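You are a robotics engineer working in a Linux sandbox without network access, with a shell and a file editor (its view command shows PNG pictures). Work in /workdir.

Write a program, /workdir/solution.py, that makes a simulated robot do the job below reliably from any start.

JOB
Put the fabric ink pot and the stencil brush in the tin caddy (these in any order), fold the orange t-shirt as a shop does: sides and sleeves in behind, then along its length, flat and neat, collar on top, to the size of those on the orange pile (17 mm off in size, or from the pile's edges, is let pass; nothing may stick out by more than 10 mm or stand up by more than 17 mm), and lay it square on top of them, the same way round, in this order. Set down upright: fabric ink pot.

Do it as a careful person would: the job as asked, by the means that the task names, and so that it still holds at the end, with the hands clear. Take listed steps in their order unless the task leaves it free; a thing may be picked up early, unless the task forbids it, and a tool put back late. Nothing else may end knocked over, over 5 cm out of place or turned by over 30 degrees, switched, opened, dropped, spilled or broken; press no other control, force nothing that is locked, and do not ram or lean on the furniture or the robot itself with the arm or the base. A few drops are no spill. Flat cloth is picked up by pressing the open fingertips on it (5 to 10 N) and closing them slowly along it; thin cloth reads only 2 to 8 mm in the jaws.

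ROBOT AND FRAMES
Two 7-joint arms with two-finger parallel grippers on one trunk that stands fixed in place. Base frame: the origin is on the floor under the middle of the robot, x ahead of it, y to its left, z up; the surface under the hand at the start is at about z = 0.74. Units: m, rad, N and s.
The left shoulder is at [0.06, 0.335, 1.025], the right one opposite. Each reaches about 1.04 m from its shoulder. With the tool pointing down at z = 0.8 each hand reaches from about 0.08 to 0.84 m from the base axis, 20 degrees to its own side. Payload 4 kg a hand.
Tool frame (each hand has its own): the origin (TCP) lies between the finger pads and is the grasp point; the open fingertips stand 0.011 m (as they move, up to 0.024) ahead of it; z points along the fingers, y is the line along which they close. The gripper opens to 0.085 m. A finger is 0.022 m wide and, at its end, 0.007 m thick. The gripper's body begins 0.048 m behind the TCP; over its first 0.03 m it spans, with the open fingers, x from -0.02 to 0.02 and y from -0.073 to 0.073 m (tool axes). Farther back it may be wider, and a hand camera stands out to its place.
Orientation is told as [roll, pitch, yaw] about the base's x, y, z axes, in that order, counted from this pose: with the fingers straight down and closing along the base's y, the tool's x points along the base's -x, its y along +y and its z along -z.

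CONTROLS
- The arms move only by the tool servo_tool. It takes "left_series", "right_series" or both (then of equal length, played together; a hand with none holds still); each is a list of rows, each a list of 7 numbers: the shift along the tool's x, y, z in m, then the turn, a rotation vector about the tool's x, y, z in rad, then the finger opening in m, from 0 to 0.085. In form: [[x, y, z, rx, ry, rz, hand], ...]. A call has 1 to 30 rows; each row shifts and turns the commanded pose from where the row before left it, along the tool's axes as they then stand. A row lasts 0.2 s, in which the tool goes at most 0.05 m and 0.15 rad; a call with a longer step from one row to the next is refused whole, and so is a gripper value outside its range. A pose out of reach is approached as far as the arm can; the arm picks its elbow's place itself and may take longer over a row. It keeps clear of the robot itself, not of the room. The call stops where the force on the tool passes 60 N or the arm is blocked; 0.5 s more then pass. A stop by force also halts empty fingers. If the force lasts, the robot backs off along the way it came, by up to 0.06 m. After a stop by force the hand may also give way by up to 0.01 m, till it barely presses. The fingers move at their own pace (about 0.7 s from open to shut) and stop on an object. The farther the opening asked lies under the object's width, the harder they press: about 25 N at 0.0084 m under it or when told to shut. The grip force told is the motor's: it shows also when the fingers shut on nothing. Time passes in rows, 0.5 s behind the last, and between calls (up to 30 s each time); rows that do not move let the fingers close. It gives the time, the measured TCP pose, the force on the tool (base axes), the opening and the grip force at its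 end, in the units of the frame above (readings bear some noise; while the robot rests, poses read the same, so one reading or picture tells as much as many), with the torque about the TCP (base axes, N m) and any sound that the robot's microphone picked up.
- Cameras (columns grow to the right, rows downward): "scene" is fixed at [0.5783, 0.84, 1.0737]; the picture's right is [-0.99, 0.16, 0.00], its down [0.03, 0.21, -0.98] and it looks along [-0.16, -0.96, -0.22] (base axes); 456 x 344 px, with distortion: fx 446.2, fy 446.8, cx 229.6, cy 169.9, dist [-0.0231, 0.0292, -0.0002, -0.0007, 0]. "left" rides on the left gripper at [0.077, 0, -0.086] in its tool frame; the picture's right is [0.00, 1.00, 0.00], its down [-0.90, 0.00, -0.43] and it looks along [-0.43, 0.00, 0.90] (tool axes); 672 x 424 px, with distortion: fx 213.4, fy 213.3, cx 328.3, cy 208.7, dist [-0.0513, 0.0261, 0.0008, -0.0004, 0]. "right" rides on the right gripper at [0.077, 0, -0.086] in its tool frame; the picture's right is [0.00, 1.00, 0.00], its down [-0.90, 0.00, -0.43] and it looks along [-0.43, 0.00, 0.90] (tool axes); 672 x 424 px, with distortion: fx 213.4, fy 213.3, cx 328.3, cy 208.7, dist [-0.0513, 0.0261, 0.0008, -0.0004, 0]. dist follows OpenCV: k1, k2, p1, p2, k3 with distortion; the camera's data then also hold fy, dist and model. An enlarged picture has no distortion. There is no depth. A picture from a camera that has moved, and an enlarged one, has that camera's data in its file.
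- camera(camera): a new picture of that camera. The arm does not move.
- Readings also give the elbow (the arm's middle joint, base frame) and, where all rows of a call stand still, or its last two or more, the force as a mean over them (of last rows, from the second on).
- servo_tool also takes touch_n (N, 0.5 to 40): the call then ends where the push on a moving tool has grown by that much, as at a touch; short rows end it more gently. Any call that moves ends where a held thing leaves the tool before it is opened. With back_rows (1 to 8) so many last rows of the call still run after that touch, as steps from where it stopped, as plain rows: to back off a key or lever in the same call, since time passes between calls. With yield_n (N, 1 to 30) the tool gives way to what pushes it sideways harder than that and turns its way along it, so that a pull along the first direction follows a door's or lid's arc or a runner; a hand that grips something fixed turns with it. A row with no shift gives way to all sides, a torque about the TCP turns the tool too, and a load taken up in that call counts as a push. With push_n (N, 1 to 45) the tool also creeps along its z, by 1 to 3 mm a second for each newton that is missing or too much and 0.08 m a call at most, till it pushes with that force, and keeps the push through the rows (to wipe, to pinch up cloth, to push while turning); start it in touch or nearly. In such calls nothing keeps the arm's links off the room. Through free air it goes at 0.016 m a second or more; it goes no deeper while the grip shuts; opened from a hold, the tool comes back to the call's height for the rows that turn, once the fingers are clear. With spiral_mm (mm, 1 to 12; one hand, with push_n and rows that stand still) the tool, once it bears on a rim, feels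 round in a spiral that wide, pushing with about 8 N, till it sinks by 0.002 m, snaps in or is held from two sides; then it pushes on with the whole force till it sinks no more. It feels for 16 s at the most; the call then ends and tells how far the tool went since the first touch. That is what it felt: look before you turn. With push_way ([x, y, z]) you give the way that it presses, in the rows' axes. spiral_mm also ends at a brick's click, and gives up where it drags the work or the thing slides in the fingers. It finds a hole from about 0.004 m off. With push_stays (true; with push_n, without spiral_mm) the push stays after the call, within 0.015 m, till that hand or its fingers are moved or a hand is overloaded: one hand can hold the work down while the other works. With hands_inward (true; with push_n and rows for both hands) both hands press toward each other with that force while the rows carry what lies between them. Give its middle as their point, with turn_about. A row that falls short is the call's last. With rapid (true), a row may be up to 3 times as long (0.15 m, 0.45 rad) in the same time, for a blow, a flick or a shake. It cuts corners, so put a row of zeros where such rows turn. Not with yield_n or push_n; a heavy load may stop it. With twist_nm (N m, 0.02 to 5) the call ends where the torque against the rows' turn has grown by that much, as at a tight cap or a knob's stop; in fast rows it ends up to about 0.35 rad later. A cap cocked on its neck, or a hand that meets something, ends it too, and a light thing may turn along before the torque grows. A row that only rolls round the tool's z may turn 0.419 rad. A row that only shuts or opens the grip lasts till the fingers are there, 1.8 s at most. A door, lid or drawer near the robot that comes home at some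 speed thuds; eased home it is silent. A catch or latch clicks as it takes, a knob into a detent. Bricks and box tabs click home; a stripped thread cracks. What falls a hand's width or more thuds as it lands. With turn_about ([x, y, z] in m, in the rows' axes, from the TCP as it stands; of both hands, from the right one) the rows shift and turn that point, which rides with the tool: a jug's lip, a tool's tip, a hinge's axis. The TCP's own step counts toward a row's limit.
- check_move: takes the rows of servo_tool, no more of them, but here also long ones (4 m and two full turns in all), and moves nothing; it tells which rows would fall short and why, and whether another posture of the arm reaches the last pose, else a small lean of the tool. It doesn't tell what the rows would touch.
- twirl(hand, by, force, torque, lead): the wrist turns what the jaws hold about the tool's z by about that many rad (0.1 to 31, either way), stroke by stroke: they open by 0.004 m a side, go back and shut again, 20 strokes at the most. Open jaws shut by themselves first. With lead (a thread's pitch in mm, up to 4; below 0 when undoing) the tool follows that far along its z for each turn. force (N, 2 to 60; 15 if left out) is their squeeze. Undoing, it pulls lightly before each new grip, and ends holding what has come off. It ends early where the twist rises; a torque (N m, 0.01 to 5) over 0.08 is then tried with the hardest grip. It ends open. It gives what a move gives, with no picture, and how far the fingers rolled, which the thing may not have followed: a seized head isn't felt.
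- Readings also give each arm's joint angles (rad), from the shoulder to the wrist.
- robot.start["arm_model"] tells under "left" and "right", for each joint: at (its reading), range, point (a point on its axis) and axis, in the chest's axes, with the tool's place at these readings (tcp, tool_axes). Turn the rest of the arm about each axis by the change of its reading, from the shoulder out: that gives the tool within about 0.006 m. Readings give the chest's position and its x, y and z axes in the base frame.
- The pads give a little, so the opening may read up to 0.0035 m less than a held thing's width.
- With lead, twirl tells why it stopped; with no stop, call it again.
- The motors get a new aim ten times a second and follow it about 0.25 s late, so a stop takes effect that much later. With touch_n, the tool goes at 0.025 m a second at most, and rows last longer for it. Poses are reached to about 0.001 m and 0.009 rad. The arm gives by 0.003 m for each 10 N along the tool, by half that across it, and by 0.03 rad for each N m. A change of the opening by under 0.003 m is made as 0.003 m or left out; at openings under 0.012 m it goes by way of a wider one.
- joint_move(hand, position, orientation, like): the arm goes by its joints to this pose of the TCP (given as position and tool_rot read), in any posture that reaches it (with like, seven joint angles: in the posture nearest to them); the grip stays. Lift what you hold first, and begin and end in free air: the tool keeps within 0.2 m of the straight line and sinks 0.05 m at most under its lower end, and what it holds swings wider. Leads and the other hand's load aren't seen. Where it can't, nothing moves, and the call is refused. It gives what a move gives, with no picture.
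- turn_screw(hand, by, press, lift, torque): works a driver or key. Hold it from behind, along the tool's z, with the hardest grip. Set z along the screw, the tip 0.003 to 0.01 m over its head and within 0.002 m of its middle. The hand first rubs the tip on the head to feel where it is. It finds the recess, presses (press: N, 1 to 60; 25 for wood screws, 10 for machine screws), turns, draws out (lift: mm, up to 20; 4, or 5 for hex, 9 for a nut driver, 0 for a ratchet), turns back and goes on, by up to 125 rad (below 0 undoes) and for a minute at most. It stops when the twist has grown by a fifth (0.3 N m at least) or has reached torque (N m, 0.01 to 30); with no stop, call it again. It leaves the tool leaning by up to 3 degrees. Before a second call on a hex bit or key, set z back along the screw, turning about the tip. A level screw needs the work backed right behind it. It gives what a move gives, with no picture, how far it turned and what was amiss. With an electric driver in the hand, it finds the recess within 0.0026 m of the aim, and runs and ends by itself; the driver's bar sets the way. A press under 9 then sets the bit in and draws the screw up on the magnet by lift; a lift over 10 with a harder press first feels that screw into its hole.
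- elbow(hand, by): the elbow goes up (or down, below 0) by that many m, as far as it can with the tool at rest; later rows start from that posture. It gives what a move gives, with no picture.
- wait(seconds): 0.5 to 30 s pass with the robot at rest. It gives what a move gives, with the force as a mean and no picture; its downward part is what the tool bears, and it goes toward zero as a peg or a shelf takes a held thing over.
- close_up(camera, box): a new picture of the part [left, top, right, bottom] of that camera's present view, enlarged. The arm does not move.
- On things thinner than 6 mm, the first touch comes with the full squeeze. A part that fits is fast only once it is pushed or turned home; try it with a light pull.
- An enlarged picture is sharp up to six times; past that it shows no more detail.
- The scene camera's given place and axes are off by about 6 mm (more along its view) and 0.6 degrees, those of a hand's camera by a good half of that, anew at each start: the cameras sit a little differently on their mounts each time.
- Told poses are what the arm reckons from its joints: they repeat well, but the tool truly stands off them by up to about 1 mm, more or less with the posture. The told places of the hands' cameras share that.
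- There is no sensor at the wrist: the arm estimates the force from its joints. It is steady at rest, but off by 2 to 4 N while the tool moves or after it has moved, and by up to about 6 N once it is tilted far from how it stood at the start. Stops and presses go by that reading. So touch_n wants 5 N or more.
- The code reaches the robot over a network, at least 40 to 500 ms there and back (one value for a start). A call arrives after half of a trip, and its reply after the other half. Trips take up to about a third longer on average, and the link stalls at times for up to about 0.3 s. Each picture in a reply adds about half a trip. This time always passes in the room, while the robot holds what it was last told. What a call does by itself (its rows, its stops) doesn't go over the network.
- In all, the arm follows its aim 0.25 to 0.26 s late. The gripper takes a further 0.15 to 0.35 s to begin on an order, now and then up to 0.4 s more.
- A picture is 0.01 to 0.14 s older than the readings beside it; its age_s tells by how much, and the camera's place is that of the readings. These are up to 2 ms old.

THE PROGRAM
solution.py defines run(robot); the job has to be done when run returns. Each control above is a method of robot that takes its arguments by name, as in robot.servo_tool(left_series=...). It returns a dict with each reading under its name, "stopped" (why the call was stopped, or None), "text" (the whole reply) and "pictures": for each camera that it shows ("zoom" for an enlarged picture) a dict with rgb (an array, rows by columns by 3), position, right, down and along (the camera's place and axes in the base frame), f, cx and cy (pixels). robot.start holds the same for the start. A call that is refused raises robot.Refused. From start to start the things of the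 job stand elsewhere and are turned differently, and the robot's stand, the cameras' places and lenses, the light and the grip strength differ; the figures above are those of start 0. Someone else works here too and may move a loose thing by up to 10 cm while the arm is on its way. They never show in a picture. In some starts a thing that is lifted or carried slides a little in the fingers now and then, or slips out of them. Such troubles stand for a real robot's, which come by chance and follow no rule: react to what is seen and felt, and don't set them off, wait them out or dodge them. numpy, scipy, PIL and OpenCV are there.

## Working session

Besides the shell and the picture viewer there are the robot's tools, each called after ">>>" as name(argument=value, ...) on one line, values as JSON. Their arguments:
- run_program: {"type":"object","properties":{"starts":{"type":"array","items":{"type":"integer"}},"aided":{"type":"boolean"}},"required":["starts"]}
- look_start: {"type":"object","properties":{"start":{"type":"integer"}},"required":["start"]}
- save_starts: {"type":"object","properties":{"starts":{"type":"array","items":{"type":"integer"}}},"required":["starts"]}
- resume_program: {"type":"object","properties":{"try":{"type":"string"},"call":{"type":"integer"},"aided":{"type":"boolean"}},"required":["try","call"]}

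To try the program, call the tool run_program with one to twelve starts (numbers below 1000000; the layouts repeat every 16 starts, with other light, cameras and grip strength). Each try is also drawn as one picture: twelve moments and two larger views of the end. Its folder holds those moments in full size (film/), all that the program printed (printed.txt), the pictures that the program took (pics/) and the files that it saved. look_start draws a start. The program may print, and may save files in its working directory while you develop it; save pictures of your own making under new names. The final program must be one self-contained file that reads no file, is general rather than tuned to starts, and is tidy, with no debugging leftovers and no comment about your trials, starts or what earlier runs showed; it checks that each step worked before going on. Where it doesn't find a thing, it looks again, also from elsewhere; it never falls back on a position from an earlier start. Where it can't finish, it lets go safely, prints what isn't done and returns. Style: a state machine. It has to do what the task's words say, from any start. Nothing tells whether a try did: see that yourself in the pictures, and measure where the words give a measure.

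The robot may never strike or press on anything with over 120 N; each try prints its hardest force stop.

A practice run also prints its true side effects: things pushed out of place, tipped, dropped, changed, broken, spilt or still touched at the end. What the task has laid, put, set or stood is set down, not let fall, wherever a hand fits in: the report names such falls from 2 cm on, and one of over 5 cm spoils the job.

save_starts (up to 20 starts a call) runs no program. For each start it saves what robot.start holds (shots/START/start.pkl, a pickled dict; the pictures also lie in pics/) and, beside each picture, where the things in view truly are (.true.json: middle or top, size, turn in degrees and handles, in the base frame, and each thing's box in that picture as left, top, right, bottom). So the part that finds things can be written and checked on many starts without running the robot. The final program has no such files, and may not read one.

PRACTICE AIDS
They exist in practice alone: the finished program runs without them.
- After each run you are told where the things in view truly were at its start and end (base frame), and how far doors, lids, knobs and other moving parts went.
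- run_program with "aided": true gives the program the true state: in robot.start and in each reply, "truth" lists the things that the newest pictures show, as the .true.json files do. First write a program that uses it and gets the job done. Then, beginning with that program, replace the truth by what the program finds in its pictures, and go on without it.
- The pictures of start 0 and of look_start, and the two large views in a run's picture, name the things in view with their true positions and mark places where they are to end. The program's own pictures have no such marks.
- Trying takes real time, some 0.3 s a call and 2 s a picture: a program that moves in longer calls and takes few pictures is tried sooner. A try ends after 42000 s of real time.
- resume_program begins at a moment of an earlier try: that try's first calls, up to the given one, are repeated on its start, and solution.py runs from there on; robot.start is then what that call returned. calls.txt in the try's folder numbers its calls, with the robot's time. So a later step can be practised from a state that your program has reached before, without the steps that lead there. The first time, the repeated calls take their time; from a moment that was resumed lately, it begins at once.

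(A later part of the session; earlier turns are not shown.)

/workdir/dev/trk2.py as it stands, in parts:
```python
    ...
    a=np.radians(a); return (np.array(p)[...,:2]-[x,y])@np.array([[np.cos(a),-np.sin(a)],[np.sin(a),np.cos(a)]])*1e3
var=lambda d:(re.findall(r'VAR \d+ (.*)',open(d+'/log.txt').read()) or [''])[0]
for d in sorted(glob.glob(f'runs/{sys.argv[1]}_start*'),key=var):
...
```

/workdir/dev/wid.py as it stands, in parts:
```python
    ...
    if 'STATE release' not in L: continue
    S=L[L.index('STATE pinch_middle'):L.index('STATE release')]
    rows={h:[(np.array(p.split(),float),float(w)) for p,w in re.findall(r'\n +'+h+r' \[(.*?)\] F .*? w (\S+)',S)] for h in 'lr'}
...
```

>>> run_program(starts=[0,1,2,3,4,5,6,7,9,10,11,13], aided=true)

```text
start 0: the program ran to its end; ended at 270 s after 100 calls; force stops 0; side effects: none; picture: runs/029_start0/film.png
truly, at the start (base frame, m): fabric ink pot middle [0.51, -0.214, 0.766], turned -98.0 degrees; tin caddy top [0.735, -0.365, 0.743], turned -90.0 degrees; stencil brush middle [0.545, 0.254, 0.787], turned -113.0 degrees; orange t-shirt middle [0.646, -0.005, 0.742], its own corners (two of the hem, then the upper outer ends) [[0.415, 0.161, 0.742], [0.415, -0.172, 0.742], [0.761, -0.258, 0.743], [0.761, 0.247, 0.743]], the middle of its top edge [0.849, -0.005, 0.742], 100% lying open; folded orange t-shirt middle [0.536, -0.36, 0.771], turned -89.0 degrees; folded orange t-shirt middle [0.535, -0.368, 0.75], turned -91.0 degrees; tin caddy middle [0.735, -0.365, 0.755], turned -90.0 degrees
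truly, at the end (base frame, m): fabric ink pot middle [0.755, -0.396, 0.77], turned 171.0 degrees; tin caddy top [0.735, -0.365, 0.743], turned -90.0 degrees; stencil brush middle [0.759, -0.326, 0.791], turned -164.0 degrees; orange t-shirt middle [0.526, -0.364, 0.796], its own corners (two of the hem, then the upper outer ends) [[0.601, -0.351, 0.783], [0.587, -0.401, 0.792], [0.591, -0.325, 0.802], [0.577, -0.369, 0.786]], the middle of its top edge [0.646, -0.362, 0.783], 29% lying open; folded orange t-shirt middle [0.536, -0.36, 0.771], turned -89.0 degrees; folded orange t-shirt middle [0.535, -0.368, 0.75], turned -91.0 degrees; tin caddy middle [0.735, -0.365, 0.755], turned -90.0 degrees
The job is done.

start 1: the program ran to its end; ended at 279 s after 101 calls; force stops 0; side effects: none; picture: runs/029_start1/film.png
truly, at the start (base frame, m): fabric ink pot middle [0.573, -0.209, 0.766], turned -89.0 degrees; tin caddy top [0.735, -0.365, 0.743], turned -90.0 degrees; stencil brush middle [0.595, 0.273, 0.787], turned -57.0 degrees; orange t-shirt middle [0.646, -0.005, 0.742], its own corners (two of the hem, then the upper outer ends) [[0.415, 0.161, 0.742], [0.415, -0.172, 0.742], [0.761, -0.258, 0.743], [0.761, 0.247, 0.743]], the middle of its top edge [0.849, -0.005, 0.742], 100% lying open; folded orange t-shirt middle [0.536, -0.36, 0.771], turned -89.0 degrees; folded orange t-shirt middle [0.535, -0.368, 0.75], turned -91.0 degrees; checked napkin middle [0.607, 0.469, 0.76], its own corners [[0.706, 0.527, 0.741], [0.653, 0.406, 0.741], [0.652, 0.416, 0.756], [0.493, 0.545, 0.741]], 28% lying open; tin caddy middle [0.735, -0.365, 0.755], turned -90.0 degrees
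truly, at the end (base frame, m): fabric ink pot middle [0.753, -0.395, 0.77], turned 174.0 degrees; tin caddy top [0.735, -0.365, 0.743], turned -90.0 degrees; stencil brush middle [0.755, -0.324, 0.791], turned -102.0 degrees; orange t-shirt middle [0.524, -0.357, 0.793], its own corners (two of the hem, then the upper outer ends) [[0.616, -0.293, 0.786], [0.607, -0.42, 0.785], [0.583, -0.323, 0.794], [0.594, -0.36, 0.787]], the middle of its top edge [0.643, -0.359, 0.783], 31% lying open; folded orange t-shirt middle [0.536, -0.36, 0.771], turned -89.0 degrees; folded orange t-shirt middle [0.535, -0.368, 0.75], turned -91.0 degrees; tin caddy middle [0.735, -0.365, 0.755], turned -90.0 degrees
inspect: the t-shirt stands out over the pile
Not done: lay it square on the pile.

start 2: the program ran to its end; ended at 270 s after 100 calls; force stops 0; side effects: none; picture: runs/029_start2/film.png
truly, at the start (base frame, m): fabric ink pot middle [0.564, -0.206, 0.766], turned -87.0 degrees; tin caddy top [0.735, -0.365, 0.743], turned -90.0 degrees; stencil brush middle [0.5, 0.181, 0.787], turned -96.0 degrees; orange t-shirt middle [0.646, -0.005, 0.742], its own corners (two of the hem, then the upper outer ends) [[0.415, 0.162, 0.742], [0.415, -0.171, 0.742], [0.761, -0.257, 0.743], [0.761, 0.247, 0.743]], the middle of its top edge [0.849, -0.005, 0.742], 100% lying open; folded orange t-shirt middle [0.536, -0.36, 0.771], turned -89.0 degrees; folded orange t-shirt middle [0.535, -0.368, 0.75], turned -91.0 degrees; tin caddy middle [0.735, -0.365, 0.755], turned -90.0 degrees
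truly, at the end (base frame, m): fabric ink pot middle [0.755, -0.398, 0.77], turned -178.0 degrees; tin caddy top [0.735, -0.365, 0.743], turned -90.0 degrees; stencil brush middle [0.76, -0.327, 0.791], turned -146.0 degrees; orange t-shirt middle [0.524, -0.361, 0.795], its own corners (two of the hem, then the upper outer ends) [[0.618, -0.276, 0.785], [0.618, -0.417, 0.787], [0.58, -0.328, 0.803], [0.576, -0.37, 0.797]], the middle of its top edge [0.634, -0.372, 0.783], 30% lying open; folded orange t-shirt middle [0.536, -0.36, 0.771], turned -89.0 degrees; folded orange t-shirt middle [0.535, -0.368, 0.75], turned -91.0 degrees; tin caddy middle [0.735, -0.365, 0.755], turned -90.0 degrees; checked napkin middle [0.607, 0.469, 0.76], its own corners [[0.706, 0.527, 0.741], [0.652, 0.406, 0.741], [0.652, 0.416, 0.756], [0.493, 0.545, 0.741]], 28% lying open
The job is done.

start 3: the program ran to its end; ended at 288 s after 117 calls; force stops 0; side effects: none; picture: runs/029_start3/film.png
truly, at the start (base frame, m): fabric ink pot middle [0.559, -0.208, 0.766], turned -77.0 degrees; tin caddy top [0.735, -0.365, 0.743], turned -90.0 degrees; stencil brush middle [0.562, 0.296, 0.752], turned 133.0 degrees; orange t-shirt middle [0.646, -0.005, 0.742], its own corners (two of the hem, then the upper outer ends) [[0.415, 0.162, 0.742], [0.415, -0.171, 0.742], [0.761, -0.257, 0.743], [0.761, 0.247, 0.743]], the middle of its top edge [0.849, -0.005, 0.742], 100% lying open; folded orange t-shirt middle [0.536, -0.36, 0.771], turned -89.0 degrees; folded orange t-shirt middle [0.535, -0.368, 0.75], turned -91.0 degrees; tin caddy middle [0.735, -0.365, 0.755], turned -90.0 degrees; checked napkin middle [0.607, 0.469, 0.76], its own corners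 [[0.706, 0.527, 0.741], [0.652, 0.406, 0.741], [0.652, 0.416, 0.756], [0.493, 0.545, 0.741]], 28% lying open
truly, at the end (base frame, m): fabric ink pot middle [0.76, -0.4, 0.77], turned -168.0 degrees; tin caddy top [0.735, -0.365, 0.743], turned -90.0 degrees; stencil brush middle [0.735, -0.332, 0.756], turned 129.0 degrees; orange t-shirt middle [0.528, -0.362, 0.795], its own corners (two of the hem, then the upper outer ends) [[0.618, -0.31, 0.788], [0.611, -0.409, 0.785], [0.581, -0.321, 0.803], [0.591, -0.35, 0.787]], the middle of its top edge [0.647, -0.371, 0.783], 30% lying open; folded orange t-shirt middle [0.536, -0.36, 0.771], turned -89.0 degrees; folded orange t-shirt middle [0.535, -0.368, 0.75], turned -91.0 degrees; tin caddy middle [0.735, -0.365, 0.755], turned -90.0 degrees
The job is done.

start 4: the program ran to its end; ended at 247 s after 97 calls; force stops 0; side effects: none; picture: runs/029_start4/film.png
truly, at the start (base frame, m): fabric ink pot middle [0.505, -0.214, 0.766], turned -80.0 degrees; tin caddy top [0.735, -0.365, 0.743], turned -90.0 degrees; stencil brush middle [0.465, 0.197, 0.787], turned -119.0 degrees; orange t-shirt middle [0.646, -0.005, 0.742], its own corners (two of the hem, then the upper outer ends) [[0.415, 0.161, 0.742], [0.415, -0.172, 0.742], [0.761, -0.258, 0.743], [0.761, 0.247, 0.743]], the middle of its top edge [0.849, -0.005, 0.742], 100% lying open; folded orange t-shirt middle [0.536, -0.36, 0.771], turned -89.0 degrees; folded orange t-shirt middle [0.535, -0.368, 0.75], turned -91.0 degrees; tin caddy middle [0.735, -0.365, 0.755], turned -90.0 degrees
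truly, at the end (base frame, m): fabric ink pot middle [0.753, -0.399, 0.77], turned -171.0 degrees; tin caddy top [0.735, -0.365, 0.743], turned -90.0 degrees; stencil brush middle [0.759, -0.326, 0.791], turned -172.0 degrees; orange t-shirt middle [0.528, -0.362, 0.794], its own corners (two of the hem, then the upper outer ends) [[0.617, -0.286, 0.786], [0.615, -0.387, 0.785], [0.597, -0.333, 0.792], [0.573, -0.379, 0.795]], the middle of its top edge [0.644, -0.362, 0.783], 31% lying open; folded orange t-shirt middle [0.536, -0.36, 0.771], turned -89.0 degrees; folded orange t-shirt middle [0.535, -0.368, 0.75], turned -91.0 degrees; tin caddy middle [0.735, -0.365, 0.755], turned -90.0 degrees
The job is done.

start 5: the program ran to its end; ended at 248 s after 97 calls; force stops 0; side effects: none; picture: runs/029_start5/film.png
truly, at the start (base frame, m): fabric ink pot middle [0.499, -0.257, 0.766], turned -91.0 degrees; tin caddy top [0.735, -0.415, 0.743], turned -90.0 degrees; stencil brush middle [0.542, 0.18, 0.787], turned -120.0 degrees; orange t-shirt middle [0.646, -0.055, 0.742], its own corners (two of the hem, then the upper outer ends) [[0.415, 0.111, 0.742], [0.415, -0.222, 0.742], [0.761, -0.308, 0.743], [0.761, 0.197, 0.743]], the middle of its top edge [0.849, -0.055, 0.742], 100% lying open; folded orange t-shirt middle [0.536, -0.41, 0.771], turned -89.0 degrees; folded orange t-shirt middle [0.535, -0.418, 0.75], turned -91.0 degrees; tin caddy middle [0.735, -0.415, 0.755], turned -90.0 degrees
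truly, at the end (base frame, m): fabric ink pot middle [0.757, -0.447, 0.77], turned 177.0 degrees; tin caddy top [0.735, -0.415, 0.743], turned -90.0 degrees; stencil brush middle [0.76, -0.376, 0.791], turned -167.0 degrees; orange t-shirt middle [0.522, -0.411, 0.795], its own corners (two of the hem, then the upper outer ends) [[0.588, -0.361, 0.787], [0.605, -0.495, 0.79], [0.592, -0.39, 0.801], [0.572, -0.441, 0.79]], the middle of its top edge [0.641, -0.4, 0.783], 30% lying open; folded orange t-shirt middle [0.536, -0.41, 0.771], turned -89.0 degrees; folded orange t-shirt middle [0.535, -0.418, 0.75], turned -91.0 degrees; tin caddy middle [0.735, -0.415, 0.755], turned -90.0 degrees
The job is done.

start 6: the program ran to its end; ended at 285 s after 98 calls; force stops 0; side effects: none; picture: runs/029_start6/film.png
truly, at the start (base frame, m): fabric ink pot middle [0.48, -0.205, 0.766], turned -82.0 degrees; tin caddy top [0.735, -0.365, 0.743], turned -90.0 degrees; stencil brush middle [0.587, 0.258, 0.787], turned -116.0 degrees; orange t-shirt middle [0.646, -0.005, 0.742], its own corners (two of the hem, then the upper outer ends) [[0.415, 0.162, 0.742], [0.415, -0.171, 0.742], [0.761, -0.257, 0.743], [0.761, 0.247, 0.743]], the middle of its top edge [0.849, -0.005, 0.742], 100% lying open; folded orange t-shirt middle [0.536, -0.36, 0.771], turned -89.0 degrees; folded orange t-shirt middle [0.535, -0.368, 0.75], turned -91.0 degrees; tin caddy middle [0.735, -0.365, 0.755], turned -90.0 degrees; checked napkin middle [0.607, 0.469, 0.76], its own corners [[0.706, 0.527, 0.741], [0.652, 0.406, 0.741], [0.652, 0.416, 0.756], [0.493, 0.545, 0.741]], 28% lying open
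truly, at the end (base frame, m): fabric ink pot middle [0.755, -0.394, 0.77], turned -173.0 degrees; tin caddy top [0.735, -0.365, 0.743], turned -90.0 degrees; stencil brush middle [0.758, -0.327, 0.791], turned -165.0 degrees; orange t-shirt middle [0.526, -0.363, 0.796], its own corners (two of the hem, then the upper outer ends) [[0.608, -0.254, 0.785], [0.608, -0.425, 0.785], [0.586, -0.325, 0.81], [0.577, -0.378, 0.793]], the middle of its top edge [0.641, -0.371, 0.783], 31% lying open; folded orange t-shirt middle [0.536, -0.36, 0.771], turned -89.0 degrees; folded orange t-shirt middle [0.535, -0.368, 0.75], turned -91.0 degrees; tin caddy middle [0.735, -0.365, 0.755], turned -90.0 degrees
inspect: the t-shirt stands out over the pile
Not done: lay it square on the pile.

start 7: the program ran to its end; ended at 256 s after 97 calls; force stops 0; side effects: none; picture: runs/029_start7/film.png
truly, at the start (base frame, m): fabric ink pot middle [0.479, -0.207, 0.766], turned -101.0 degrees; tin caddy top [0.735, -0.365, 0.743], turned -90.0 degrees; stencil brush middle [0.573, 0.186, 0.787], turned -126.0 degrees; orange t-shirt middle [0.646, -0.005, 0.742], its own corners (two of the hem, then the upper outer ends) [[0.415, 0.161, 0.742], [0.415, -0.172, 0.742], [0.761, -0.258, 0.743], [0.761, 0.247, 0.743]], the middle of its top edge [0.849, -0.005, 0.742], 100% lying open; folded orange t-shirt middle [0.536, -0.36, 0.771], turned -89.0 degrees; folded orange t-shirt middle [0.535, -0.368, 0.75], turned -91.0 degrees; tin caddy middle [0.735, -0.365, 0.755], turned -90.0 degrees; checked napkin middle [0.607, 0.469, 0.76], its own corners [[0.706, 0.527, 0.741], [0.653, 0.406, 0.741], [0.652, 0.416, 0.756], [0.493, 0.545, 0.741]], 28%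 lying open
truly, at the end (base frame, m): fabric ink pot middle [0.756, -0.398, 0.77], turned 167.0 degrees; tin caddy top [0.735, -0.365, 0.743], turned -90.0 degrees; stencil brush middle [0.761, -0.326, 0.791], turned -171.0 degrees; orange t-shirt middle [0.527, -0.361, 0.796], its own corners (two of the hem, then the upper outer ends) [[0.594, -0.313, 0.785], [0.6, -0.421, 0.791], [0.603, -0.345, 0.796], [0.58, -0.403, 0.793]], the middle of its top edge [0.646, -0.349, 0.783], 30% lying open; folded orange t-shirt middle [0.536, -0.36, 0.771], turned -89.0 degrees; folded orange t-shirt middle [0.535, -0.368, 0.75], turned -91.0 degrees; tin caddy middle [0.735, -0.365, 0.755], turned -90.0 degrees
The job is done.

start 9: the program ran to its end; ended at 287 s after 117 calls; force stops 0; side effects: none; picture: runs/029_start9/film.png
truly, at the start (base frame, m): fabric ink pot middle [0.559, -0.206, 0.766], turned -86.0 degrees; tin caddy top [0.735, -0.365, 0.743], turned -90.0 degrees; stencil brush middle [0.61, 0.287, 0.752], turned -83.0 degrees; orange t-shirt middle [0.646, -0.005, 0.742], its own corners (two of the hem, then the upper outer ends) [[0.415, 0.161, 0.742], [0.415, -0.172, 0.742], [0.761, -0.258, 0.743], [0.761, 0.247, 0.743]], the middle of its top edge [0.849, -0.005, 0.742], 100% lying open; folded orange t-shirt middle [0.536, -0.36, 0.771], turned -89.0 degrees; folded orange t-shirt middle [0.535, -0.368, 0.75], turned -91.0 degrees
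truly, at the end (base frame, m): fabric ink pot middle [0.754, -0.404, 0.77], turned 180.0 degrees; tin caddy top [0.735, -0.365, 0.743], turned -90.0 degrees; stencil brush middle [0.737, -0.334, 0.756], turned -51.0 degrees; orange t-shirt middle [0.524, -0.36, 0.795], its own corners (two of the hem, then the upper outer ends) [[0.6, -0.324, 0.79], [0.615, -0.402, 0.786], [0.591, -0.331, 0.806], [0.565, -0.383, 0.797]], the middle of its top edge [0.631, -0.355, 0.783], 29% lying open; folded orange t-shirt middle [0.536, -0.36, 0.771], turned -89.0 degrees; folded orange t-shirt middle [0.535, -0.368, 0.75], turned -91.0 degrees; tin caddy middle [0.735, -0.365, 0.755], turned -90.0 degrees
The job is done.

start 10: the program ran to its end; ended at 292 s after 101 calls; force stops 0; side effects: none; picture: runs/029_start10/film.png
truly, at the start (base frame, m): fabric ink pot middle [0.493, -0.269, 0.766], turned -91.0 degrees; tin caddy top [0.735, -0.415, 0.743], turned -90.0 degrees; stencil brush middle [0.478, 0.168, 0.787], turned -58.0 degrees; orange t-shirt middle [0.646, -0.055, 0.742], its own corners (two of the hem, then the upper outer ends) [[0.415, 0.112, 0.742], [0.415, -0.221, 0.742], [0.761, -0.307, 0.743], [0.761, 0.197, 0.743]], the middle of its top edge [0.849, -0.055, 0.742], 100% lying open; folded orange t-shirt middle [0.536, -0.41, 0.771], turned -89.0 degrees; folded orange t-shirt middle [0.535, -0.418, 0.75], turned -91.0 degrees; tin caddy middle [0.735, -0.415, 0.755], turned -90.0 degrees
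truly, at the end (base frame, m): fabric ink pot middle [0.752, -0.45, 0.77], turned 178.0 degrees; tin caddy top [0.735, -0.415, 0.743], turned -90.0 degrees; stencil brush middle [0.76, -0.38, 0.791], turned -108.0 degrees; orange t-shirt middle [0.521, -0.415, 0.796], its own corners (two of the hem, then the upper outer ends) [[0.604, -0.365, 0.79], [0.589, -0.473, 0.791], [0.597, -0.416, 0.792], [0.557, -0.441, 0.797]], the middle of its top edge [0.641, -0.405, 0.783], 30% lying open; folded orange t-shirt middle [0.536, -0.41, 0.771], turned -89.0 degrees; folded orange t-shirt middle [0.535, -0.418, 0.75], turned -91.0 degrees; tin caddy middle [0.735, -0.415, 0.755], turned -90.0 degrees; checked napkin middle [0.607, 0.419, 0.76], its own corners [[0.706, 0.477, 0.741], [0.652, 0.356, 0.741], [0.652, 0.366, 0.756], [0.493, 0.495, 0.741]], 28% lying open
inspect: the t-shirt stands out over the pile
Not done: lay it square on the pile.

start 11: the program ran to its end; ended at 248 s after 100 calls; force stops 0; side effects: none; picture: runs/029_start11/film.png
truly, at the start (base frame, m): fabric ink pot middle [0.54, -0.206, 0.766], turned -71.0 degrees; tin caddy top [0.735, -0.365, 0.743], turned -90.0 degrees; stencil brush middle [0.565, 0.238, 0.787], turned -105.0 degrees; orange t-shirt middle [0.646, -0.005, 0.742], its own corners (two of the hem, then the upper outer ends) [[0.415, 0.161, 0.742], [0.415, -0.172, 0.742], [0.761, -0.258, 0.743], [0.761, 0.247, 0.743]], the middle of its top edge [0.849, -0.005, 0.742], 100% lying open; folded orange t-shirt middle [0.536, -0.36, 0.771], turned -89.0 degrees; folded orange t-shirt middle [0.535, -0.368, 0.75], turned -91.0 degrees; tin caddy middle [0.735, -0.365, 0.755], turned -90.0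 degrees; checked napkin middle [0.607, 0.469, 0.76], its own corners [[0.706, 0.527, 0.741], [0.653, 0.406, 0.741], [0.652, 0.416, 0.756], [0.493, 0.545, 0.741]], 28% lying open
truly, at the end (base frame, m): fabric ink pot middle [0.755, -0.398, 0.77], turned -162.0 degrees; tin caddy top [0.735, -0.365, 0.743], turned -90.0 degrees; stencil brush middle [0.757, -0.326, 0.791], turned -154.0 degrees; orange t-shirt middle [0.525, -0.36, 0.795], its own corners (two of the hem, then the upper outer ends) [[0.627, -0.289, 0.786], [0.595, -0.394, 0.785], [0.591, -0.317, 0.798], [0.558, -0.359, 0.79]], the middle of its top edge [0.643, -0.358, 0.783], 30% lying open; folded orange t-shirt middle [0.536, -0.36, 0.771], turned -89.0 degrees; folded orange t-shirt middle [0.535, -0.368, 0.75], turned -91.0 degrees; tin caddy middle [0.735, -0.365, 0.755], turned -90.0 degrees
The job is done.

start 13: the program ran to its end; ended at 277 s after 114 calls; force stops 0; side effects: none; picture: runs/029_start13/film.png
truly, at the start (base frame, m): fabric ink pot middle [0.578, -0.208, 0.766], turned -85.0 degrees; tin caddy top [0.785, -0.365, 0.743], turned -90.0 degrees; stencil brush middle [0.535, 0.266, 0.752], turned -17.0 degrees; orange t-shirt middle [0.696, -0.005, 0.742], its own corners (two of the hem, then the upper outer ends) [[0.465, 0.162, 0.742], [0.465, -0.171, 0.742], [0.811, -0.257, 0.743], [0.811, 0.247, 0.743]], the middle of its top edge [0.899, -0.005, 0.742], 100% lying open; folded orange t-shirt middle [0.586, -0.36, 0.771], turned -89.0 degrees; folded orange t-shirt middle [0.585, -0.368, 0.75], turned -91.0 degrees; checked napkin middle [0.657, 0.469, 0.76], its own corners [[0.756, 0.527, 0.741], [0.702, 0.406, 0.741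], [0.702, 0.416, 0.756], [0.543, 0.545, 0.741]], 28% lying open
truly, at the end (base frame, m): fabric ink pot middle [0.804, -0.399, 0.77], turned -179.0 degrees; tin caddy top [0.785, -0.365, 0.743], turned -90.0 degrees; stencil brush middle [0.785, -0.332, 0.756], turned -52.0 degrees; orange t-shirt middle [0.578, -0.362, 0.794], its own corners (two of the hem, then the upper outer ends) [[0.67, -0.327, 0.787], [0.666, -0.402, 0.786], [0.641, -0.334, 0.804], [0.627, -0.379, 0.788]], the middle of its top edge [0.694, -0.366, 0.783], 29% lying open; folded orange t-shirt middle [0.586, -0.36, 0.771], turned -89.0 degrees; folded orange t-shirt middle [0.585, -0.368, 0.75], turned -91.0 degrees; tin caddy middle [0.785, -0.365, 0.755], turned -90.0 degrees
The job is done.
```

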